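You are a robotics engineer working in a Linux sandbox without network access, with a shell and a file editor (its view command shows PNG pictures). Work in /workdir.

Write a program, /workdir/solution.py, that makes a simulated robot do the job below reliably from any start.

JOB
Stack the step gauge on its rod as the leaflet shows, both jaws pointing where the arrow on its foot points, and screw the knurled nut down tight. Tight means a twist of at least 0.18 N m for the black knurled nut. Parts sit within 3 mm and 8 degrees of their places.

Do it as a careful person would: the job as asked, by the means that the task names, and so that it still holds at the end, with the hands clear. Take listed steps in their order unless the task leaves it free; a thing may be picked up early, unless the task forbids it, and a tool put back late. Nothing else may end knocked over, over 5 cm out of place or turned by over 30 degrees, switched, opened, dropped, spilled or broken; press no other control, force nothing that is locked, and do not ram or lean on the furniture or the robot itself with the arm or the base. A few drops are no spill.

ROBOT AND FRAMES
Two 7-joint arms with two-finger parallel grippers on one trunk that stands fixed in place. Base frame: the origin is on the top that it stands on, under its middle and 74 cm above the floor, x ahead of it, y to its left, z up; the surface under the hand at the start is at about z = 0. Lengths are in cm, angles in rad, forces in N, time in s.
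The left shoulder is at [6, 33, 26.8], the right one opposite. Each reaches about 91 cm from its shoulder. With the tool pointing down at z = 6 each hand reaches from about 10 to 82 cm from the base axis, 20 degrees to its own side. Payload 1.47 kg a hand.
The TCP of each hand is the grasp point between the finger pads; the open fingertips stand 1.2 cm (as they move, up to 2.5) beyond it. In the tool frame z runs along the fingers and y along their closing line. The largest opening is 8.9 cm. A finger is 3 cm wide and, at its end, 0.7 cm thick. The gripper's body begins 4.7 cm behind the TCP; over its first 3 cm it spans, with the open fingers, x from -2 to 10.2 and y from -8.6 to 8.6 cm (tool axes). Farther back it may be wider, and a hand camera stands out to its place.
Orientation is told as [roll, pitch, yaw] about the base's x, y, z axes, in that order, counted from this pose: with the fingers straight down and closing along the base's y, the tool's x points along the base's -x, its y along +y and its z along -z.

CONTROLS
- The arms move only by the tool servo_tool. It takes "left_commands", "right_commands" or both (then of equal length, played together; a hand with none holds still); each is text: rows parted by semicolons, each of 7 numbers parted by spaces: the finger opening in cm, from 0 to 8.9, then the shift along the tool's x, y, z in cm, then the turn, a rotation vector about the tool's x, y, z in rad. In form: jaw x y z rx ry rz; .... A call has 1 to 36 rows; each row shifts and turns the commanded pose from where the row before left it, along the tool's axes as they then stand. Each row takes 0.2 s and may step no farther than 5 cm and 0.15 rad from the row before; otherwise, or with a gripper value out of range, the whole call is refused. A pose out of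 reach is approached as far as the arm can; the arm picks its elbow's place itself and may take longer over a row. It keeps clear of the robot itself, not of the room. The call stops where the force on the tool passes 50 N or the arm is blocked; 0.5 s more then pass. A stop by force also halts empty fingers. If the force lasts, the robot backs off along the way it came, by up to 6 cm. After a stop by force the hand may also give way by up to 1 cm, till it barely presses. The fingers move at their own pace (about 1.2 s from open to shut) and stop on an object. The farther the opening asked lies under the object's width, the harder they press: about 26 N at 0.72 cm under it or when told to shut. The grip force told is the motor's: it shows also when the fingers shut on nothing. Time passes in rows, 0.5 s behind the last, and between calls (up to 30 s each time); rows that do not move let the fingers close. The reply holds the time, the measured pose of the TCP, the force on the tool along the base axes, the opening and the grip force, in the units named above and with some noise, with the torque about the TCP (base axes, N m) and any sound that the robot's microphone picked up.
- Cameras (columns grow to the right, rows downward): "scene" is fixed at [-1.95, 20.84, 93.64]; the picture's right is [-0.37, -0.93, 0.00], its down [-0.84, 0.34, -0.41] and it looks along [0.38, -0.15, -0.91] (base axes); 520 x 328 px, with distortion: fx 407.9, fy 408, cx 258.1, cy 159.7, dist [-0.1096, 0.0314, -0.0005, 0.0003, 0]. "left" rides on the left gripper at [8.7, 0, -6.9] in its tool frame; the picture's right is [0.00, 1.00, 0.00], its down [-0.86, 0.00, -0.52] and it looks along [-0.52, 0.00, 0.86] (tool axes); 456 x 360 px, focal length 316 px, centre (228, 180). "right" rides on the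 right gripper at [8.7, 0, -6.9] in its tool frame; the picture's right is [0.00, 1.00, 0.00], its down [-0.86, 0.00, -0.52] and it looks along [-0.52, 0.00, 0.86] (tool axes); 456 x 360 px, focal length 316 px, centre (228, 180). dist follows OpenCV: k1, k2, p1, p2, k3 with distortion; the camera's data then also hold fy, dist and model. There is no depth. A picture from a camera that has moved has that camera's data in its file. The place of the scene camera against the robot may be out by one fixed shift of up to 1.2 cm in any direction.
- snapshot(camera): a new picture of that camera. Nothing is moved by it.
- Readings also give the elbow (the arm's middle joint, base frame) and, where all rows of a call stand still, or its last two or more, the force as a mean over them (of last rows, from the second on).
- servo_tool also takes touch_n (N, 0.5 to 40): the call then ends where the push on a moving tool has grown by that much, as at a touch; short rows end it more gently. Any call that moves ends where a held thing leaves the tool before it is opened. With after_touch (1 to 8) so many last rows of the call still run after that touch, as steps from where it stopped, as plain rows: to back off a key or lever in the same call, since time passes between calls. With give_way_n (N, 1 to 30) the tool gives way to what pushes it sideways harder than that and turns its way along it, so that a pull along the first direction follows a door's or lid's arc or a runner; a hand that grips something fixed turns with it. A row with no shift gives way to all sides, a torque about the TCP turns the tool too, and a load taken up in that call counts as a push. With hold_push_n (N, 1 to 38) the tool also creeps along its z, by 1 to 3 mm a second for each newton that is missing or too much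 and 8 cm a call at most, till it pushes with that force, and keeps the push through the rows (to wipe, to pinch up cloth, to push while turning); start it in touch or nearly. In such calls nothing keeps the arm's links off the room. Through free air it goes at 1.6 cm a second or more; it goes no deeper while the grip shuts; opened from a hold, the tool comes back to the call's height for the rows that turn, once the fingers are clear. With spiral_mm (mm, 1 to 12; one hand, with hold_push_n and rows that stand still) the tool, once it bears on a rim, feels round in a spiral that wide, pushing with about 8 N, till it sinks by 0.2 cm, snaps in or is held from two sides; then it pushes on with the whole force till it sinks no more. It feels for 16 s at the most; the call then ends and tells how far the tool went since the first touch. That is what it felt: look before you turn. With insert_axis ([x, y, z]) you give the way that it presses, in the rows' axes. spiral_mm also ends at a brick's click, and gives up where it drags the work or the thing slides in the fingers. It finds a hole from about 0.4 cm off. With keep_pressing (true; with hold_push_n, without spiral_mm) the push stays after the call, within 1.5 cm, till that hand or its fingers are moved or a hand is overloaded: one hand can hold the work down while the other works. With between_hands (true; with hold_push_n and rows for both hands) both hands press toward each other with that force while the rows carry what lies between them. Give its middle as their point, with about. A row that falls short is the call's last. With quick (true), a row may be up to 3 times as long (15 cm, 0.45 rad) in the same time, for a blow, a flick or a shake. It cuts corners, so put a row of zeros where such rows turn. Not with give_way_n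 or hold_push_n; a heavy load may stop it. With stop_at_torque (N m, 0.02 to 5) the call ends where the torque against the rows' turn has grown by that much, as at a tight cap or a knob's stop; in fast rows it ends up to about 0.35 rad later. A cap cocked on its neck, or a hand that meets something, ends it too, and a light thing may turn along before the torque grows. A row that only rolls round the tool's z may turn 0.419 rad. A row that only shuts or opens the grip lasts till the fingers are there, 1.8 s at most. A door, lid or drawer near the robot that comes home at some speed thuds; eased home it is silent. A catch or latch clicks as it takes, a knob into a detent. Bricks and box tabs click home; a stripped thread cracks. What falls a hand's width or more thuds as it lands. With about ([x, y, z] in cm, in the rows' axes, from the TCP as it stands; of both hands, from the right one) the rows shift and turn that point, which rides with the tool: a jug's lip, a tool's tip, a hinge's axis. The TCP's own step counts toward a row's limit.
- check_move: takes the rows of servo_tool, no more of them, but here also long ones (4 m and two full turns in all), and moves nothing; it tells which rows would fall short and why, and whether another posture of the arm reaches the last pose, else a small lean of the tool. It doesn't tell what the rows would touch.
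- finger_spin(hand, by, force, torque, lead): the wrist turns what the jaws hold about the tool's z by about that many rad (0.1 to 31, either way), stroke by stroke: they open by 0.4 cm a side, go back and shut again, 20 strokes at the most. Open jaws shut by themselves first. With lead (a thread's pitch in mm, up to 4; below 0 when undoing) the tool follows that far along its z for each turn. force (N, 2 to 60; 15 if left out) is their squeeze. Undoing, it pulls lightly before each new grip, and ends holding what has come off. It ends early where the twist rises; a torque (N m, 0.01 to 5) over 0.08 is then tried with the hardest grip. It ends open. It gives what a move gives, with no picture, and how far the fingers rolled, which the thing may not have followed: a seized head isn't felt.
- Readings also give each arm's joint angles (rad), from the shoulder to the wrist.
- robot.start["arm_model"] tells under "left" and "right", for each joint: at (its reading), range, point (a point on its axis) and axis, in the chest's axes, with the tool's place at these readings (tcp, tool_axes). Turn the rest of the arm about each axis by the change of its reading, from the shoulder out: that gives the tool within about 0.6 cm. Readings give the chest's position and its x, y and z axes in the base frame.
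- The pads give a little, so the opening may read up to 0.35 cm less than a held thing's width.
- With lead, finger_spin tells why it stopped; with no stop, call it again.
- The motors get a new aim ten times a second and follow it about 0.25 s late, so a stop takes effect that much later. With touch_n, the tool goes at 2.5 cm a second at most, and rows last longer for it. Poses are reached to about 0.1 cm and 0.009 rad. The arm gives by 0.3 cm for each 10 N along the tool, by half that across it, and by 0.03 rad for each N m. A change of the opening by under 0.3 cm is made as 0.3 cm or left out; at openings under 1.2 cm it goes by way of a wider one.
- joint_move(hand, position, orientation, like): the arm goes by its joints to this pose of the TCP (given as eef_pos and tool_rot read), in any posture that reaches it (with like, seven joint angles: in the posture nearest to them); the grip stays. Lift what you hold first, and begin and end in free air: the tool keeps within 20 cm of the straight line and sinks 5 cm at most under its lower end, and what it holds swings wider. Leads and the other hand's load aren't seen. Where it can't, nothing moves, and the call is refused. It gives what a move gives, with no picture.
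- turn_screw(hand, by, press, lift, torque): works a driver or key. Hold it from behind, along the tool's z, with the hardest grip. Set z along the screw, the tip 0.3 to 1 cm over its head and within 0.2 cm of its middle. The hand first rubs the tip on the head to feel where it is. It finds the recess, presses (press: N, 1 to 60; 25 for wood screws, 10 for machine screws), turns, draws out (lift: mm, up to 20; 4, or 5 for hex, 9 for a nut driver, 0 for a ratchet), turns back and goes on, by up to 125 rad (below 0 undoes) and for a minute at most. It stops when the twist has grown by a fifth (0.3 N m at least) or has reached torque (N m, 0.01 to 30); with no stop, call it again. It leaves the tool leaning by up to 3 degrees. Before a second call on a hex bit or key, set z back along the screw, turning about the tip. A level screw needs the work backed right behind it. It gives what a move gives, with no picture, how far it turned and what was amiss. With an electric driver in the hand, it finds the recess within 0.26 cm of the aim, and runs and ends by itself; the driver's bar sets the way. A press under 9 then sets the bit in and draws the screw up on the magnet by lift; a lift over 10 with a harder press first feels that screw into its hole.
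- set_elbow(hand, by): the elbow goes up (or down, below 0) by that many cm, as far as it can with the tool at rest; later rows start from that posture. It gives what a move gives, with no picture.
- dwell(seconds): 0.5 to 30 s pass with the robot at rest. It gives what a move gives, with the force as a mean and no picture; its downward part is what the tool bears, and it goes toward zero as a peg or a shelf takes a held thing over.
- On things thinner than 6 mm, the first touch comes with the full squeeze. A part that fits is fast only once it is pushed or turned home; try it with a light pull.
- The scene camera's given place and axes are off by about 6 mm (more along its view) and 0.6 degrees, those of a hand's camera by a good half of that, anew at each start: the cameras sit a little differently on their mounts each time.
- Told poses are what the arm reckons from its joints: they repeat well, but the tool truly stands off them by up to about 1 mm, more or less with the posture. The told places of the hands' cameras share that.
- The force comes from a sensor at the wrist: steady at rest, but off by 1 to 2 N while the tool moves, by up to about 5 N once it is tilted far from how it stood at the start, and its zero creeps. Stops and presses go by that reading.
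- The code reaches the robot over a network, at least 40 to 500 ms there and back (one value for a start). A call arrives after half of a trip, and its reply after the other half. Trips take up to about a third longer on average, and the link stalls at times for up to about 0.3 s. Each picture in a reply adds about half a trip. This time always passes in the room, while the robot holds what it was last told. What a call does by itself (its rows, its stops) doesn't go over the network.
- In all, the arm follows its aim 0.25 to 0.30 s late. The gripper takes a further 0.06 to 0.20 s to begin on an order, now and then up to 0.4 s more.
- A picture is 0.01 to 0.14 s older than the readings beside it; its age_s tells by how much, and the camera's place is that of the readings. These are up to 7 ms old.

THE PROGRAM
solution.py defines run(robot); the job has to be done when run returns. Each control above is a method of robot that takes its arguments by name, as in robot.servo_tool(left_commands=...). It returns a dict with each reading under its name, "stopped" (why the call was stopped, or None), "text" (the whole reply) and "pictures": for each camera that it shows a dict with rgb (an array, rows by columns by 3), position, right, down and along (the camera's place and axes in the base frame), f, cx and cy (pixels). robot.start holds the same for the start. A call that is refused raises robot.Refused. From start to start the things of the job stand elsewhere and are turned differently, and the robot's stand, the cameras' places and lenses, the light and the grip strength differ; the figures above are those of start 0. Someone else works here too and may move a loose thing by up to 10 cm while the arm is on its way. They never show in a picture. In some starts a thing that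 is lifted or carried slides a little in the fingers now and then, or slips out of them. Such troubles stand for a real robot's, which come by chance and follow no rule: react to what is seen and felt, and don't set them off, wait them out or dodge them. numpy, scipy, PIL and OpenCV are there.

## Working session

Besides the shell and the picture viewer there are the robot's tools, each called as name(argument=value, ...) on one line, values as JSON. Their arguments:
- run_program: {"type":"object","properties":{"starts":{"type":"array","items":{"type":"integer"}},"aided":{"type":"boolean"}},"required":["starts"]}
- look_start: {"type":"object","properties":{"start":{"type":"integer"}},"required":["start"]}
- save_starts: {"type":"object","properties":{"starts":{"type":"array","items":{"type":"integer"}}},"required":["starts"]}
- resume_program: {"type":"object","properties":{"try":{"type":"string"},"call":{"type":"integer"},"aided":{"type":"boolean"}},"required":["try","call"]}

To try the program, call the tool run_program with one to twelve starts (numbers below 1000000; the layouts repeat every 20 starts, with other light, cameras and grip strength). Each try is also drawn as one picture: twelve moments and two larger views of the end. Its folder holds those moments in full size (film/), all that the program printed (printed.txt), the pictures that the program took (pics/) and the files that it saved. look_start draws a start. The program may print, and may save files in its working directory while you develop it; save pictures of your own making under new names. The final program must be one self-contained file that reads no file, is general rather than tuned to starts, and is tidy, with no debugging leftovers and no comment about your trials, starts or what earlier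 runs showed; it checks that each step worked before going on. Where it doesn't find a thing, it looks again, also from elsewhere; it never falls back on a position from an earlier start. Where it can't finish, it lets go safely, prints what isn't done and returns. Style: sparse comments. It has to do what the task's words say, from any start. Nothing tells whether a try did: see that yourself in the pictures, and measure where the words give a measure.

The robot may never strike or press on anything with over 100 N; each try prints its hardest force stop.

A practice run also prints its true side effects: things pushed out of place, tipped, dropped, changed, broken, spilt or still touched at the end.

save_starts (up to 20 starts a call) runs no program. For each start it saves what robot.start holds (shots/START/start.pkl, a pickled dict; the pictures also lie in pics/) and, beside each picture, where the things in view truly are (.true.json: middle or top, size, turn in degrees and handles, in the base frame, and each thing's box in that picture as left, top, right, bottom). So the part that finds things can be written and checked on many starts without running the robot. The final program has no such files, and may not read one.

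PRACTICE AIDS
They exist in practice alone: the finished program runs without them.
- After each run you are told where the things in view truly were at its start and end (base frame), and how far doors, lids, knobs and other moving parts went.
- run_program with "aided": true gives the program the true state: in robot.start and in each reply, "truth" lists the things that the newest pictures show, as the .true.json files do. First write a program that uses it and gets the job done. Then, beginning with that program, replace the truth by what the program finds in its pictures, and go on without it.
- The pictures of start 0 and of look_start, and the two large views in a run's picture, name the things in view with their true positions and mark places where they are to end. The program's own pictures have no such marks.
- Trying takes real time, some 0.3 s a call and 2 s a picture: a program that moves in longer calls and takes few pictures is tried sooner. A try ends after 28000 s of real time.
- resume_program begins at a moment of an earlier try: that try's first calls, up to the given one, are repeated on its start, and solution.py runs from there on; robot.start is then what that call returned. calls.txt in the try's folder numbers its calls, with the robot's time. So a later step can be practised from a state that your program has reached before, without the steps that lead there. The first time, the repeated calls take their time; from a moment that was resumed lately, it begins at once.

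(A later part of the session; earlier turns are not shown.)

```bash
cd /workdir && ls -la . src dev runs && cat src/00_head.py src/10_shapes.py
```

```text
.:
total 60
drwxr-xr-x  9 agent agent  4096 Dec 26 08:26 .
drwxr-xr-x 22 root  root   4096 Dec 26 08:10 ..
drwxr-xr-x  2 agent agent  4096 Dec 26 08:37 dev
drwxr-xr-x  2 agent agent  4096 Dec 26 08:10 pics
drwxr-xr-x 19 agent agent  4096 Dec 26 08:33 runs
drwxr-xr-x 22 agent agent  4096 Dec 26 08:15 shots
-rw-r--r--  1 agent agent 20059 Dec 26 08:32 solution.py
drwxr-xr-x  2 agent agent  4096 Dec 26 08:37 src
drwxr-xr-x  3 agent agent  4096 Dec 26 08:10 start0
drwxr-xr-x  2 agent agent  4096 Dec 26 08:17 v

dev:
total 40
drwxr-xr-x 2 agent agent 4096 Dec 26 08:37 .
drwxr-xr-x 9 agent agent 4096 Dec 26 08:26 ..
-rw-r--r-- 1 agent agent 1743 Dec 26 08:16 base.py
-rw-r--r-- 1 agent agent 1833 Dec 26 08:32 collect.py
-rw-r--r-- 1 agent agent  907 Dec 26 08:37 data.py
-rw-r--r-- 1 agent agent 1107 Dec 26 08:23 kin0.py
-rw-r--r-- 1 agent agent  238 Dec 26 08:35 load.py
-rw-r--r-- 1 agent agent 3475 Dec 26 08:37 meas.py
-rw-r--r-- 1 agent agent  440 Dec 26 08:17 sheet.py
-rw-r--r-- 1 agent agent 1438 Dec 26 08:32 spy.py

runs:
total 76
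drwxr-xr-x 19 agent agent 4096 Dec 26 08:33 .
drwxr-xr-x  9 agent agent 4096 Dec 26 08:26 ..
drwxr-xr-x  4 agent agent 4096 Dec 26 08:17 002_start0
drwxr-xr-x  4 agent agent 4096 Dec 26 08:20 003_start20
drwxr-xr-x  4 agent agent 4096 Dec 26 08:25 004_start40
drwxr-xr-x  4 agent agent 4096 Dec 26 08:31 005_start101
drwxr-xr-x  4 agent agent 4096 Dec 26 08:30 005_start102
drwxr-xr-x  4 agent agent 4096 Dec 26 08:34 006_start103
drwxr-xr-x  4 agent agent 4096 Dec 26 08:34 006_start104
drwxr-xr-x  4 agent agent 4096 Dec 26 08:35 006_start105
drwxr-xr-x  4 agent agent 4096 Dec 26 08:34 006_start106
drwxr-xr-x  4 agent agent 4096 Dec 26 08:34 006_start107
drwxr-xr-x  4 agent agent 4096 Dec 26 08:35 006_start108
drwxr-xr-x  4 agent agent 4096 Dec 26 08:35 006_start109
drwxr-xr-x  4 agent agent 4096 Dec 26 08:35 006_start110
drwxr-xr-x  4 agent agent 4096 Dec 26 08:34 006_start111
drwxr-xr-x  4 agent agent 4096 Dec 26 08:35 006_start112
drwxr-xr-x  4 agent agent 4096 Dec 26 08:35 006_start114
drwxr-xr-x  4 agent agent 4096 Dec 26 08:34 006_start118

src:
total 48
drwxr-xr-x 2 agent agent 4096 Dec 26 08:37 .
drwxr-xr-x 9 agent agent 4096 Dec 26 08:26 ..
-rw-r--r-- 1 agent agent 3859 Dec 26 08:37 00_head.py
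-rw-r--r-- 1 agent agent 6094 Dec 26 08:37 10_shapes.py
-rw-r--r-- 1 agent agent 9799 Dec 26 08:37 20_view.py
-rw-r--r-- 1 agent agent 5765 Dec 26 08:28 30_arm.py
-rw-r--r-- 1 agent agent 7162 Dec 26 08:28 35_rig.py
"""Stacks the step gauge on its rod and screws the knurled nut down. Units: cm, rad, N."""
import itertools

import cv2
import numpy as np
from scipy import ndimage, sparse
from scipy.spatial.transform import Rotation

HANDS = ("left", "right")
X, Y, Z = np.eye(3)
TOOL_DOWN = np.diag([-1.0, 1.0, -1.0])
CAMERA_AT = np.array([8.7, 0.0, -6.9])
CAMERA_AXES = np.array([[0.0, 1.0, 0.0], [-0.856, 0.0, -0.517], [-0.517, 0.0, 0.856]]).T
rad = np.radians


class Trouble(Exception):
    """A step did not work."""


def turn(vector):
    return Rotation.from_rotvec(vector).as_matrix()


def turn_of(R):
    return Rotation.from_matrix(R).as_rotvec()


def unit(v):
    return v / np.maximum(np.linalg.norm(v, axis=-1, keepdims=True), 1e-9)


def heading(v):
    return np.arctan2(v[1], v[0])


class Pose:
    def __init__(self, p=(0, 0, 0), R=np.eye(3)):
        self.p, self.R = np.array(p, float), np.array(R, float)

    def __matmul__(self, other):
        return Pose(self(other.p), self.R @ other.R)

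    def __call__(self, points):
        return np.asarray(points) @ self.R.T + self.p

    def inverse(self):
        return Pose(-self.R.T @ self.p, self.R.T)

    def shifted(self, by):
        return Pose(self.p + by, self.R)


class Boxes:
    """Oriented boxes: middles, axes and half sizes."""

    def __init__(self, c=(), R=(), half=()):
        self.c = np.array(c, float).reshape(-1, 3)
        self.R = np.array(R, float).reshape(-1, 3, 3)
        self.half = np.array(half, float).reshape(-1, 3)

    @classmethod
    def spanning(cls, *spans):
        s = np.sort(np.array(spans, float).reshape(-1, 3, 2), axis=2)
        return cls(s.mean(2), [np.eye(3)] * len(s), (s[..., 1] - s[..., 0]) / 2)

    def __add__(self, other):
        return Boxes(np.r_[self.c, other.c], np.r_[self.R, other.R], np.r_[self.half, other.half])

    def at(self, pose):
        return Boxes(pose(self.c), pose.R @ self.R, self.half)

    def grown(self, by):
        return Boxes(self.c, self.R, np.maximum(self.half + by, 0.01))

    def hide(self, eye, points):
        """Which points lie behind or inside a box as seen from eye."""
        start = np.einsum("bij,bi->bj", self.R, eye - self.c)
        ray = (points.reshape(-1, 3) - eye) @ self.R
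        ray[np.abs(ray) < 1e-9] = 1e-9
        middle, span = -start[:, None] / ray, self.half[:, None] / np.abs(ray)
        near, far = (middle - span).max(2), (middle + span).min(2)
        return ((near < far) & (near < 1) & (far > 0)).any(0).reshape(points.shape[:-1])

    def depth(self, points):
        """Distance of each point from the nearest box, below zero inside."""
        d = np.abs((points.reshape(1, -1, 3) - self.c[:, None]) @ self.R) - self.half[:, None]
        d = np.linalg.norm(np.maximum(d, 0), axis=2) + np.minimum(d.max(2), 0)
        return d.min(0, initial=99.0).reshape(points.shape[:-1])

    def gaps(self, others, within=3.0):
        """For each box a lower bound of its distance from the others (separating axes)."""
        out = np.full(len(self.c), within)
        between = self.c[:, None] - others.c
        local = np.abs(np.einsum("abi,bij->abj", between, others.R)) - others.half
        rough = np.linalg.norm(np.maximum(local, 0), axis=2) - np.linalg.norm(self.half, axis=1)[:, None]
        i, j = np.nonzero(rough < within)
        a, b = self.R[i].transpose(0, 2, 1), others.R[j].transpose(0, 2, 1)
        crossed = np.cross(a[:, :, None], b[:, None]).reshape(-1, 9, 3)
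        axes = unit(np.concatenate([a, b, crossed], 1))
        apart = np.abs(axes @ between[i, j, :, None]) - np.abs(axes @ self.R[i]) @ self.half[i, :, None]
        apart = (apart - np.abs(axes @ others.R[j]) @ others.half[j, :, None])[..., 0]
        apart[:, 6:][np.linalg.norm(crossed, axis=2) < 1e-3] = -99
        np.minimum.at(out, i, apart.max(1, initial=-99))
        return out


# Shapes. An edge row holds: point, tangent, the normals of both faces, outline-only flag, length it stands for.

def rectangle(x0, x1, y0, y1):
    return [(x0, y0), (x1, y0), (x1, y1), (x0, y1)]


def circle(radius, n=24, x=0.0):
    return [(x + radius * np.cos(a), radius * np.sin(a)) for a in np.arange(n) * 2 * np.pi / n]


def line(a, b, step, first, second, outline=False, weight=1.0):
    a, b = np.array(a, float), np.array(b, float)
    length = np.linalg.norm(b - a)
    n = max(1, round(length / step))
    return [[*(a + (b - a) * (i + 0.5) / n), *unit(b - a), *first, *second, outline, weight * length / n]
            for i in range(n)]


def prism(corners, z0, z1, step, smooth=False, bottom=True):
    corners, rows = np.array(corners, float), []
    ahead = np.roll(corners, -1, 0)
    normals = np.cross(np.c_[unit(ahead - corners), np.zeros(len(corners))], Z)
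    for i, (a, b) in enumerate(zip(corners, ahead)):
        rows += line([*a, z1], [*b, z1], step, Z, normals[i])
        rows += line([*a, z0], [*b, z0], step, -Z, normals[i]) if bottom else []
        rows += line([*a, z0], [*a, z1], step, normals[i - 1], normals[i], smooth)
    return rows


class Kind:
    def __init__(self, name, edges, solid, hiding=None):
        self.name, self.edges, self.solid = name, np.array(edges, float), solid
        self.hiding = solid if hiding is None else hiding


class Part(Kind):
    """A plate with an outline in x and y, and a bore along z through the origin."""

    def __init__(self, name, outline, height, shade, form="block"):
        self.outline, self.height, self.shade, self.form = np.array(outline, float), height, shade, form
        low, high = self.outline.min(0), self.outline.max(0)
        self.width, self.middle = high[1] - low[1], np.array([*(low + high) / 2, 0])
        self.corners = np.array([[*c, z] for c in outline for z in (-height / 2, height / 2)])
        edges = prism(outline, -height / 2, height / 2, 0.3, form == "round")
        bore = circle(0.35, 12)
        for up, (a, b) in itertools.product((1, -1), zip(bore, np.roll(bore, 1, 0))):
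            z = up * (height / 2 - 0.05)
            edges += line([*a, z], [*b, z], 1, up * Z, up * Z, weight=1.5)
        solid = Boxes.spanning([low[0], high[0], low[1], high[1], -height / 2, height / 2])
        if form == "jaw":
            solid = Boxes.spanning([-3.2, 1.2, -1.2, 1.2, -0.5, 0.5], [-4.2, -3.2, -1.1, 1.1, -0.5, 0.5],
                                   [-5.2, -4.2, -0.75, 0.75, -0.5, 0.5])
        if form == "round":
            slats = [np.pi * i / 6 for i in range(6)]
            solid = Boxes([(0, 0, 0)] * 6, [turn(Z * a) for a in slats], [(high[0], 0.27 * high[0], height / 2)] * 6)
        super().__init__(name, edges, solid)
        spins = {"block": 4, "jaw": 1, "round": 24}[form]
        self.symmetries = np.array([turn(Z * 2 * np.pi * i / spins) @ turn(X * flip)
                                    for flip in (0, np.pi) for i in range(spins)])


SQUARE = rectangle(-1.2, 1.2, -1.2, 1.2)
TALL = Part("30 mm steel block", SQUARE, 3.0, "steel")
WHITE = Part("20 mm ceramic block", SQUARE, 2.0, "white")
SHORT = Part("15 mm steel block", SQUARE, 1.5, "steel")
CARBIDE = Part("10 mm carbide block", SQUARE, 1.0, "dark")
JAW = Part("jaw", [(1.2, -1.2), (1.2, 1.2), (-3.2, 1.2), (-5.2, 0.4), (-5.2, -0.4), (-3.2, -1.2)], 1.0, "brass", "jaw")
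COLLAR = Part("collar", circle(1.1), 1.0, "blue", "round")
NUT = Part("nut", circle(1.4), 1.6, "black", "round")
STACK = (TALL, JAW, WHITE, CARBIDE, JAW, SHORT, COLLAR, NUT)

# The foot's origin lies under the rod, its fence stands toward +y and its arrow points along -x.
PLATE_TOP, FENCE_TOP, ROD_TOP, BOARD_TOP = 2.0, 11.2, 14.6, 1.8
FOOT = Kind("foot",
            prism(rectangle(-6, 6, -4.24, 4.24), 0, PLATE_TOP - 0.06, 0.6, bottom=False)
            + prism(rectangle(-1.5, 1.5, 1.42, 2.32), PLATE_TOP, FENCE_TOP - 0.02, 0.4, bottom=False)
            + [row for row in prism(circle(0.29), PLATE_TOP + 3, ROD_TOP - 0.1, 0.5, True, False) if row[12]],
            Boxes.spanning([-6, 6, -4.25, 4.25, 0, PLATE_TOP], [-1.5, 1.5, 1.4, 2.33, 0, FENCE_TOP],
                           [-0.3, 0.3, -0.3, 0.3, 0, ROD_TOP]),
            Boxes.spanning([-6, 6, -4.25, 4.25, 0, PLATE_TOP - 0.05], [-1.5, 1.5, 1.42, 2.32, 0, FENCE_TOP],
                           [-0.22, 0.22, -0.22, 0.22, 0, ROD_TOP]))
BOARD = Kind("board",
             [row for R in (turn(Z * i * np.pi / 2) for i in range(4))
              for row in line(R @ [7.97, -7, BOARD_TOP - 0.06], R @ [7.97, 7, BOARD_TOP - 0.06], 0.7, Z, R @ X, True)],
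             Boxes.spanning([-8, 8, -7.6, 7.6, 0, BOARD_TOP], [-7.6, 7.6, -8, 8, 0, BOARD_TOP]))


def leaflet_kind():
    face = Pose((0, 0, 0.2), turn(X * rad(62)))
    strokes = [(-20.3, v, 20.3, v) for v in (0.8, 9.4, 18.0)] + [(-21, 0, 21, 0), (-21, 0, -21, 20), (21, 0, 21, 20)]
    strokes += [(-10.15, 0.8, -10.15, 20), (0, 9.4, 0, 20), (10.15, 9.4, 10.15, 20), (5.1, 0.8, 5.1, 9.4)]
    strokes += 2 * [(8, 1.15, 17.7, 1.15), (8, 7.7, 17.7, 7.7), (8, 1.15, 8, 7.7), (17.7, 1.15, 17.7, 7.7)]
    edges = [row for u0, v0, u1, v1 in strokes
             for row in line(face([u0, v0, 0]), face([u1, v1, 0]), 2.5, face.R @ Z, face.R @ Z)]
    sheet = Boxes.spanning([-21, 21, 0, 30, -0.6, 0]).at(face)
    return Kind("leaflet", edges, sheet.grown(0.5) + Boxes.spanning([-21, 21, 1, 20, 0, 1], [-21, 21, 10, 20, 0, 20]), sheet)


LEAFLET = leaflet_kind()
FLAT, FREE = np.eye(6)[:, [0, 1, 5]], np.eye(6)


class Thing:
    """A kind at a pose; ways holds the motions (shift, turn) that a fit may give it."""

    def __init__(self, kind, pose, ways=FLAT):
        self.kind, self.pose, self.ways, self.score = kind, pose, ways, 0.0

    @property
    def middle(self):
        return self.pose(self.kind.middle)

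    @property
    def tilt(self):
        return np.arccos(min(1.0, abs(self.pose.R[2, 2])))


def solids(things):
    return sum((t.kind.solid.at(t.pose) for t in things), Boxes())


def hiders(things):
    return sum((t.kind.hiding.at(t.pose) for t in things), Boxes()).grown(-0.03)
```

```bash
cd /workdir && cat src/20_view.py
```

```text
# Pictures

BINS = 8
CHANCE = 0.25


def sample(image, uv):
    flat = np.asarray(uv, np.float32).reshape(-1, 2)
    rows = np.resize(flat, (len(flat) // 1024 + 1, 1024, 2)) if len(flat) else np.zeros((1, 1, 2), np.float32)
    out = cv2.remap(image, rows, None, cv2.INTER_LINEAR, borderMode=cv2.BORDER_REPLICATE)
    return out.reshape(-1, *image.shape[2:])[:len(flat)].reshape(uv.shape[:-1] + image.shape[2:])


class View:
    """A picture of a hand camera, with a map of its edges by direction."""

    def __init__(self, picture, arm):
        self.arm, self.tool = arm, arm.pose
        self.mount = Pose(picture["position"], np.array([picture[k] for k in ("right", "down", "along")]).T)
        self.f, self.centre = picture["f"], np.array([picture["cx"], picture["cy"]]) - 0.5
        self.fingers = finger_boxes(arm.width).at(arm.pose)
        self.rgb = cv2.GaussianBlur(picture["rgb"].astype(np.float32), (0, 0), 0.7)
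        self.size = np.array(self.rgb.shape[1::-1])
        self.image = np.log(self.rgb + 40) @ np.array([[70, 70, 70], [40, 0, -40], [-20, 40, -20]], np.float32).T / 2
        self.held = Boxes()
        self.edges = self.edge_maps()

    def edge_maps(self):
        broad = cv2.GaussianBlur(self.image, (0, 0), 2.5)
        slopes = [[cv2.Sobel(image, -1, *d, scale=1 / 8) for d in ((1, 0), (0, 1))] for image in (self.image, broad)]
        maps = []
        for a in np.arange(BINS) * np.pi / BINS:
            c, s = float(np.cos(a)), float(np.sin(a))
            x, y = np.meshgrid(np.arange(-4, 5), np.arange(-4, 5))
            along = np.exp(-((x * c + y * s) / 0.6) ** 2 - ((y * c - x * s) / 2.6) ** 2).astype(np.float32)
            fine, wide = [cv2.filter2D(dx * c + dy * s, -1, along / along.sum()) for dx, dy in slopes]
            maps.append(np.linalg.norm(fine - 0.8 * wide, axis=2))
        maps = np.array(maps)
        floor = 0.8 + 2 * float(np.median(maps))
        return (maps ** 2 / (maps ** 2 + floor ** 2) * (maps / (maps.max(0) + 1e-6)) ** 2).astype(np.float32)

    @property
    def eye(self):
        return self.mount @ Pose(self.arm.lens[:3], turn(self.arm.lens[3:]))

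    def project(self, points):
        eye = self.eye
        q = (points - eye.p) @ eye.R
        return q[..., :2] / np.maximum(q[..., 2:], 0.1) * self.f + self.centre

    def scale(self, point):
        return self.f / max(1.0, (point - self.eye.p) @ self.eye.R[:, 2])

    def shows(self, points, cover=Boxes()):
        uv = self.project(points)
        inside = ((uv > 3) & (uv < self.size - 4)).all(-1)
        return inside & ~(self.fingers.grown(0.08) + self.held + cover).hide(self.eye.p, points)

    def trace(self, edges, R, p):
        """Edge points for one or many rotations: places, pixels, pixel normals and visible length in cm."""
        back = np.swapaxes(R, -1, -2)
        points = edges[:, :3] @ back + p
        sight = unit(self.eye.p - points)
        first, second = [((edges[:, k:k + 3] @ back) * sight).sum(-1) for k in (6, 9)]
        facing = np.where(edges[:, 12] > 0, (first > 0) != (second > 0), (first > 0) | (second > 0))
        facing &= (edges[:, 6:9] != edges[:, 9:12]).any(1) | (first > 0.2)
        tangent = edges[:, 3:6] @ back
        uv = self.project(points)
        along = unit(self.project(points + 0.01 * tangent) - uv)
        length = edges[:, 13] * np.linalg.norm(np.cross(tangent, sight), axis=-1) * facing
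        return points, uv, along[..., ::-1] * [-1, 1], length

    def visible(self, thing, cover):
        points, uv, normal, length = self.trace(thing.kind.edges, thing.pose.R, thing.pose.p)
        if not isinstance(thing.kind, Part):
            cover = cover + hiders([thing]).grown(-0.04)
        keep = length > 0.01
        keep[keep] = self.shows(points[keep], cover)
        return points[keep], uv[keep], normal[keep], length[keep]

    def strength(self, uv, normal, maps=None):
        maps = self.edges if maps is None else maps
        u, v = np.moveaxis(np.clip(np.round(uv), 0, self.size - 1).astype(int), -1, 0)
        return maps[bin_of(normal), v, u]

    def widened(self, pixels):
        size = 2 * max(1, round(pixels)) + 1
        return np.array([cv2.blur(cv2.dilate(m, np.ones((size, size))), (size, size)) for m in self.edges])

    def offsets(self, uv, normal, reach):
        """How far along each normal the picture's edge lies, and how clear it is."""
        steps = np.arange(-reach - 0.5, reach + 0.6, 0.25)
        along = normal[:, None, ::-1] * [-1, 1]
        profile = sum(sample(self.image, uv[:, None] + steps[:, None] * normal[:, None] + k * along) for k in (-1.2, 0, 1.2))
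        slope, steps = np.linalg.norm(profile[:, 4:] - profile[:, :-4], axis=2) / 3, steps[2:-2]
        slope = ndimage.gaussian_filter1d(slope, 1.2, axis=1, mode="nearest")
        peak = np.zeros(slope.shape, bool)
        peak[:, 1:-1] = (slope[:, 1:-1] >= slope[:, 2:]) & (slope[:, 1:-1] >= slope[:, :-2])
        merit = peak * slope / (slope + 8) * np.exp(-(steps / reach) ** 2)
        best, rows = np.clip(merit.argmax(1), 1, len(steps) - 2), np.arange(len(uv))
        a, b, c = (slope[rows, best + k] for k in (-1, 0, 1))
        fine = np.clip((a - c) / np.minimum(a - 2 * b + c, -1e-6), -1, 1) / 8
        return steps[best] + fine, peak.any(1) * b ** 2 / (b ** 2 + 16)


def bin_of(normal):
    return np.round(np.arctan2(normal[..., 1], normal[..., 0]) * BINS / np.pi).astype(int) % BINS


def fit(things, views, reaches, cover=Boxes(), lenses=()):
    """Draws the things' edges onto the pictures' edges; also corrects the cameras of the arms in lenses."""
    ends = np.cumsum([0] + [t.ways.shape[1] for t in things] + [6] * len(lenses))
    spread = np.array([0.4] * 3 + [0.008] * 3)
    for reach in reaches:
        rows, gaps, weights = [], [], []
        for (i, thing), view in itertools.product(enumerate(things), views):
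            points, uv, normal, length = view.visible(thing, cover + hiders(things[:i] + things[i + 1:]))
            if len(uv) < 3:
                continue
            gap, clear = view.offsets(uv, normal, reach)
            eye = view.eye
            q = (points - eye.p) @ eye.R
            a = np.c_[normal, -(normal * q[:, :2]).sum(1) / q[:, 2]] * view.f / q[:, 2:]
            b = a @ eye.R.T
            J = np.zeros((len(uv), ends[-1]))
            J[:, ends[i]:ends[i + 1]] = np.c_[b, np.cross(points - thing.pose.p, b)] @ thing.ways
            if view.arm in lenses:
                k = len(things) + lenses.index(view.arm)
                J[:, ends[k]:ends[k + 1]] = np.c_[-a, np.cross(a, q)]
            rows.append(J)
            gaps.append(gap)
            weights.append(clear * np.minimum(length, 0.4))
        if not rows:
            return
        J, gap, weight = np.concatenate(rows), np.concatenate(gaps), np.concatenate(weights)
        stiff = np.concatenate([np.abs(t.ways).T @ [2, 2, 2, 5, 5, 5] for t in things] + [0.3 / spread ** 2] * len(lenses))
        wish = np.concatenate([np.zeros(ends[len(things)])] + [-arm.lens for arm in lenses])
        step = np.zeros(ends[-1])
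        for width in (0.7, 0.4, 0.25):
            w = weight / (1 + ((gap - J @ step) / (width * reach)) ** 2)
            step = np.linalg.solve(J.T * w @ J + np.diag(stiff), J.T @ (w * gap) + stiff * wish)
        for thing, a, b in zip(things, ends, ends[1:]):
            motion = thing.ways @ step[a:b]
            thing.pose = Pose(thing.pose.p + motion[:3], turn(motion[3:]) @ thing.pose.R)
        for arm, a in zip(lenses, ends[len(things):]):
            arm.lens = arm.lens + step[a:a + 6]


def evidence(thing, views, cover=Boxes()):
    """Edge length per picture that is found beyond chance, and the share of the visible edges that is found."""
    found = total = 0.0
    for view in views:
        _, uv, normal, length = view.visible(thing, cover)
        strength = np.max([view.strength(uv + k * normal, normal) * (1 - 0.2 * abs(k)) for k in (-0.8, 0, 0.8)], 0)
        found, total = found + strength @ length, total + length.sum()
    return (found - 1.4 * CHANCE * total) / len(views), found / max(total, 1.0)


def find_fixtures(kind, views, xs, ys, yaws, count=1, apart=14):
    """The best places on the table for a large thing, searched on a grid."""
    edges = kind.edges[::1 + len(kind.edges) // 130] if kind is not FOOT else kind.edges[(kind.edges[:, 12] == 0)][::2]
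    grid = np.array([(x, y, 0) for x in xs for y in ys], float)
    scores = np.zeros((len(yaws), len(grid)))
    for view in views:
        maps = view.widened(0.4 * view.scale(grid.mean(0)))
        maps -= maps.mean() + 0.1
        for i, yaw in enumerate(yaws):
            points, _, normal, length = view.trace(edges, turn(Z * yaw), grid.mean(0))
            weight = edges[:, 13] if kind is BOARD else length
            uv = view.project(points[weight > 0] + (grid - grid.mean(0))[:, None])
            inside = ((uv > 0) & (uv < view.size)).all(-1)
            scores[i] += (view.strength(uv, normal[weight > 0], maps) * inside) @ weight[weight > 0]
    tried = []
    for _ in range(6 * count):
        i, j = np.unravel_index(scores.argmax(), scores.shape)
        near = np.ix_(np.cos(yaws - yaws[i]) > 0.97, np.linalg.norm(grid - grid[j], axis=1) < 2.5)
        scores[near] = -np.inf
        thing = Thing(kind, Pose(grid[j], turn(Z * yaws[i])))
        fit([thing], views, (8, 6, 4))
        thing.score = sum(match(Thing(kind, thing.pose), view) for view in views) / len(views)
        tried.append(thing)
    found = []
    for thing in sorted(tried, key=lambda t: -t.score):
        if all(np.linalg.norm(thing.pose.p - t.pose.p) > apart for t in found):
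            found.append(thing)
    return found[:count]


def match(thing, view):
    fit([thing], [view], (5, 3))
    return evidence(thing, [view])[0]
```

```bash
cd /workdir && cat src/30_arm.py src/35_rig.py
```

```text
# The robot

def fingertip(opening):
    """How far the fingertips stand beyond the TCP."""
    return np.sqrt(5.5 ** 2 - (opening / 2 - 0.9) ** 2) - 2.99


def finger_boxes(opening):
    tip, y = fingertip(opening), opening / 2
    spans = []
    for side in (1, -1):
        spans += [[-1.6, 1.6, side * y, side * (y + 0.75), tip - 1.0, tip],
                  [-1.6, 1.6, side * y, side * (y + 1.45), tip - 4.0, tip - 1.0],
                  [-1.6, 1.6, side * (y + 0.1), side * (y + 2.7), tip - 5.6, tip - 4.0],
                  [-1.0, 1.0, side * (y + 0.1), side * max(y + 4.2, 6.0), -8.0, tip - 5.2]]
    return Boxes.spanning(*spans)


def palm_boxes():
    body = Boxes.spanning([-2.4, 2.4, -5.0, 5.0, -6.0, -4.7], [-2.7, 2.7, -5.0, 5.0, -8.0, -6.0],
                          [-3.1, 3.1, -5.0, 5.0, -11.0, -8.0], [-3.8, 3.8, -4.8, 4.8, -18.0, -11.0],
                          [-5.8, -2.5, -1.9, 1.9, -11.8, -8.0])
    camera = Boxes([(9.1, 0, -8.0), (5.8, 0, -10.3)], [CAMERA_AXES, turn(-0.62 * Y)],
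                   [(1.8, 1.6, 1.2), (3.4, 0.7, 0.6)])
    return body + camera


PALM = palm_boxes()
TRUNK = Boxes.spanning([-9, 7, -5, 5, 0, 14], [-6, 3, -4, 4, 0, 110])


def hand_boxes(opening):
    return finger_boxes(opening) + PALM


def clearances(boxes, poses, obstacles):
    """For boxes that ride with each pose: gaps to the obstacles and heights over the table."""
    p, R = np.array([t.p for t in poses]), np.array([t.R for t in poses])
    placed = Boxes(np.einsum("nij,bj->nbi", R, boxes.c) + p[:, None], R[:, None] @ boxes.R,
                   np.tile(boxes.half, (len(p), 1)))
    low = placed.c[:, 2] - (np.abs(placed.R[:, 2]) * placed.half).sum(1)
    return placed.gaps(obstacles, 2.0).reshape(len(p), -1), low.reshape(len(p), -1)


class Arm:
    """Kinematics of one arm, and what it was last told."""

    def __init__(self, name, start):
        model, chest = start["arm_model"][name], Pose(start["chest position"], np.array(start["chest axes"]).T)
        self.name, self.side = name, 1 if name == "left" else -1
        self.zero = np.array(model["at"])
        self.low, self.high = np.array(model["range"]).T
        self.points, self.axes = chest(model["point"]), unit(np.array(model["axis"]) @ chest.R.T)
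        self.tool = chest @ Pose(model["tcp"], turn(turn_of(np.array(model["tool_axes"]).T)))
        self.opening, self.held, self.grasp, self.rest = 8.9, None, None, None
        self.lens = np.zeros(6)
        self.read(start)
        self.aim = self.pose

    def read(self, reply):
        n = self.name
        self.pose = Pose(reply[n + "_eef_pos"], Rotation.from_euler("xyz", reply[n + "_tool_rot"]).as_matrix() @ TOOL_DOWN)
        self.q = np.array(reply[n + "_joint angles"])
        self.force, self.torque = np.array(reply[n + "_contact_force"]), np.array(reply[n + "_ft_torque"])
        self.width = reply[n + "_grip_width"]

    def forward(self, q):
        R, t, points, axes = np.eye(3), np.zeros(3), [], []
        for p, a, step in zip(self.points, self.axes, turn(self.axes * (q - self.zero)[:, None])):
            points.append(R @ p + t)
            axes.append(R @ a)
            t, R = t + R @ (p - step @ p), R @ step
        return Pose(t, R) @ self.tool, np.array(points), np.array(axes)

    def inverse(self, goal, q, elbow=None):
        """Joint angles for goal near q; with elbow given, the spare freedom seeks room to the joints' ends."""
        for i in range(60):
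            pose, points, axes = self.forward(q)
            error = np.r_[(goal.p - pose.p) / 30, turn_of(goal.R @ pose.R.T)]
            J = np.r_[np.cross(axes, pose.p - points).T / 30, axes.T]
            back = J.T @ np.linalg.inv(J @ J.T + 1e-4 * np.eye(6))
            step = back @ error
            if elbow is not None and i < 45:
                wish = 0.8 * (np.maximum(self.low + 0.55 - q, 0) - np.maximum(q - self.high + 0.55, 0))
                wish[2] += 0.15 * (elbow - q[2])
                wish[4] -= 0.05 * q[4]
                step += wish - back @ (J @ wish)
            q = np.clip(q + step / max(1, np.abs(step).max() / 0.4), self.low, self.high)
            if np.abs(step).max() < 1e-3:
                break
        room = np.minimum(q - self.low, self.high - q)
        return q if np.abs(error).max() < 3e-3 and room.min() > 0.08 and room[6] > 0.15 else None

    def postures(self, goal):
        wrist = goal.p - 22 * goal.R[:, 2] - self.points[0]
        swing = -self.side * heading(wrist)
        for elbow in (0.0, -0.7, 0.7):
            seed = np.array([swing - 0.7 * elbow, -0.4, elbow, 2.3, 0, 1.3, 0])
            twist = turn_of(goal.R @ self.forward(seed)[0].R.T) @ self.forward(seed)[2][6]
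            for last in (twist, twist - np.sign(twist) * 2 * np.pi):
                if abs(last) < 4.2:
                    q = self.inverse(goal, np.r_[seed[:6], np.clip(last, -2.8, 2.8)], elbow)
                    if q is not None:
                        yield q

    def links(self, q):
        """Balls that cover the arm: column and upper arm first, then forearm and wrist."""
        tool, p, a = self.forward(q)
        forearm = p[4] + 20 * a[4] * np.sign(a[4] @ (p[3] - p[4]))
        lines = [(p[0] * [1, 1, 0], p[0], 5, 6.5), (p[0], p[2], 5, 6.5), (p[3], forearm, 4, 6.5),
                 (forearm, p[4], 5, 5.5), (p[4] - 2.5 * a[5], p[4] + 2.5 * a[5], 2, 5.5),
                 (tool.p - 24 * tool.R[:, 2], tool.p - 18 * tool.R[:, 2], 3, 4.8)]
        return (np.concatenate([np.linspace(u, v, n) for u, v, n, _ in lines]),
                np.concatenate([np.full(n, r) for _, _, n, r in lines]))

    def boxes(self):
        boxes = hand_boxes(max(self.opening, self.width))
        return boxes + self.held.kind.solid.at(self.grasp) if self.held else boxes


def viewing_pose(target, azimuth, elevation, distance):
    """The tool pose whose camera looks at target."""
    R = turn(Z * azimuth) @ turn(Y * (elevation - rad(58.9))) @ TOOL_DOWN
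    return Pose(target - R @ (distance * CAMERA_AXES[:, 2] + CAMERA_AT), R)


class Rig:
    """Moves the arms, keeping them clear of each other and of what is known of the room."""

    def __init__(self, robot, obstacles):
        self.robot, self.obstacles = robot, obstacles
        self.arms = [Arm(name, robot.start) for name in HANDS]
        self.parked = set()

    def other(self, arm):
        return self.arms[arm is self.arms[0]]

    def call(self, control, **arguments):
        reply = getattr(self.robot, control)(**arguments)
        for arm in self.arms:
            arm.read(reply)
        return reply

    def arm_clear(self, arm, q, boxes, room, other_q):
        """Whether the links keep off the room, and links and hand off the rest of the robot."""
        balls, radii = arm.links(q)
        hand = boxes.at(arm.forward(q)[0])
        if (room.depth(balls[5:]) - radii[5:]).min() < 1.0 or (balls[5:, 2] - radii[5:]).min() < 1.0:
            return False
        if (hand.depth(balls[:9]) - radii[:9]).min() < 1.5 or hand.gaps(TRUNK).min() < 1.5:
            return False
        if (np.linalg.norm(balls[-5:, None] - balls[:8], axis=2) - radii[-5:, None] - radii[:8]).min() < 0.5:
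            return False
        other = self.other(arm)
        far, far_radii = other.links(other_q)
        far_hand = other.boxes().at(other.forward(other_q)[0])
        gaps = [np.linalg.norm(balls[:, None] - far, axis=2) - radii[:, None] - far_radii,
                hand.depth(far) - far_radii, (far_hand + TRUNK).depth(balls[5:]) - radii[5:], hand.gaps(far_hand)]
        return min(g.min() for g in gaps) > 1.5

    def posture(self, arm, goal, boxes, rise=0.0):
        """Joint angles for the pose rise above goal, from which the tool can sink straight to goal."""
        room, other_q = self.obstacles(), self.rest(self.other(arm))[1]
        for q in arm.postures(goal):
            for height in np.linspace(0, rise, 1 + int(np.ceil(rise / 6))):
                q = arm.inverse(goal.shifted(Z * height), q)
                if q is None or not self.arm_clear(arm, q, boxes, room, other_q):
                    break
            else:
                return q
        return None

    def rest(self, arm):
        goal = Pose([24, arm.side * 60, 36], turn(Z * arm.side * 2.6) @ TOOL_DOWN)
        if arm.rest is None:
            arm.rest = next(arm.postures(goal))
        return goal, arm.rest

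    def park(self, arm):
        if arm not in self.parked:
            self.follow(arm, *self.rest(arm))
            self.parked.add(arm)

    def way_clear(self, arm, start, end, room):
        boxes = arm.boxes()
        way = np.linspace(start, end, 3 + int(np.abs(end - start)[:6].max() / 0.07 + abs(end - start)[6] / 0.2))
        gaps, heights = clearances(boxes, [arm.forward(q)[0] for q in way], room)
        gaps = np.minimum(gaps, heights).min(1)
        if gaps.min() < min(1.8, gaps[0] - 0.1, gaps[-1] - 0.1):
            return False
        return all(self.arm_clear(arm, q, boxes, room, self.other(arm).q) for q in way[2:-1:2])

    def follow(self, arm, goal, q):
        """Goes by the joints to goal, over higher ground where the direct way is not free."""
        room = self.obstacles()

        def above(joints, height):
            pose = arm.forward(joints)[0]
            return arm.inverse(pose.shifted(Z * max(0.0, height - pose.p[2])), joints)

        def routes():
            yield [q]
            for height in (22, 28, 36):
                first, last = above(arm.q, height), above(q, height)
                yield from ([first, q], [last, q], [first, last, q])
            yield [above(arm.q, 30), self.rest(arm)[1], above(q, 30), q]

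        for route in routes():
            if any(r is None for r in route):
                continue
            if all(self.way_clear(arm, a, b, room) for a, b in zip([arm.q] + route, route)):
                try:
                    for joints in route:
                        if joints is q or np.abs(joints - arm.q).max() > 0.03:
                            self.jump(arm, goal if joints is q else arm.forward(joints)[0], joints)
                    return
                except self.robot.Refused:
                    continue
        raise Trouble(f"no free way for the {arm.name} arm")

    def jump(self, arm, goal, q):
        self.parked.discard(arm)
        angles = Rotation.from_matrix(goal.R @ TOOL_DOWN).as_euler("xyz")
        reply = self.call("joint_move", hand=arm.name, position=goal.p.tolist(), orientation=angles.tolist(),
                          like=q.tolist())
        arm.aim = goal
        if reply["stopped"] or np.linalg.norm(arm.pose.p - goal.p) > 0.6:
            arm.aim = arm.pose
            raise Trouble(f"the {arm.name} arm fell short: {reply['stopped']}")

    def travel(self, arm, goal, q):
        self.park(self.other(arm))
        self.follow(arm, goal, q)

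    def slide(self, arm, goal, step=1.5, touch=None):
        """Moves the tool straight to goal; tells whether it got there."""
        self.parked.discard(arm)
        shift, twist = goal.p - arm.aim.p, turn_of(arm.aim.R.T @ goal.R)
        n = int(np.clip(np.ceil(max(np.linalg.norm(shift) / step, np.linalg.norm(twist) / 0.1)), 1, 36))
        rows = [[arm.opening, *((arm.aim.R @ turn(twist * i / n)).T @ shift / n), *(twist / n)] for i in range(n)]
        text = "; ".join(" ".join(f"{v:.5f}" for v in row) for row in rows)
        reply = self.call("servo_tool", **{arm.name + "_commands": text}, **({"touch_n": touch} if touch else {}))
        arrived = not reply["stopped"] and np.linalg.norm(arm.pose.p - goal.p) < 0.6
        arm.aim = goal if arrived else arm.pose
        return arrived

    def grip(self, arm, opening):
        arm.opening = float(np.clip(opening, 0, 8.9))
        self.slide(arm, arm.aim)

    def picture(self, arm):
        return View(self.robot.snapshot(camera=arm.name)["pictures"][arm.name], arm)

    def look(self, arms, target, azimuth, elevation, distance):
        """A picture of target from about the given side, or None if no hand can get there."""
        changes = itertools.product((0, 0.25, -0.25, 0.5, -0.5, 0.8, -0.8), (0, 0.2, 0.4), (0, 4, 9), arms)
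        for swing, steeper, farther, arm in sorted(changes, key=lambda c: abs(c[0]) + 1.5 * c[1] + 0.08 * c[2]
                                                   + 0.7 * arms.index(c[3])):
            if arm.held or elevation + steeper > 1.6:
                continue
            goal = viewing_pose(target, azimuth + swing, elevation + steeper, distance + farther)
            gaps, heights = clearances(arm.boxes(), [goal], self.obstacles())
            q = self.posture(arm, goal, arm.boxes()) if gaps.min() > 1.9 and heights.min() > 5.5 else None
            if q is not None:
                try:
                    self.travel(arm, goal, q)
                    return self.picture(arm)
                except Trouble:
                    continue
        return None
```

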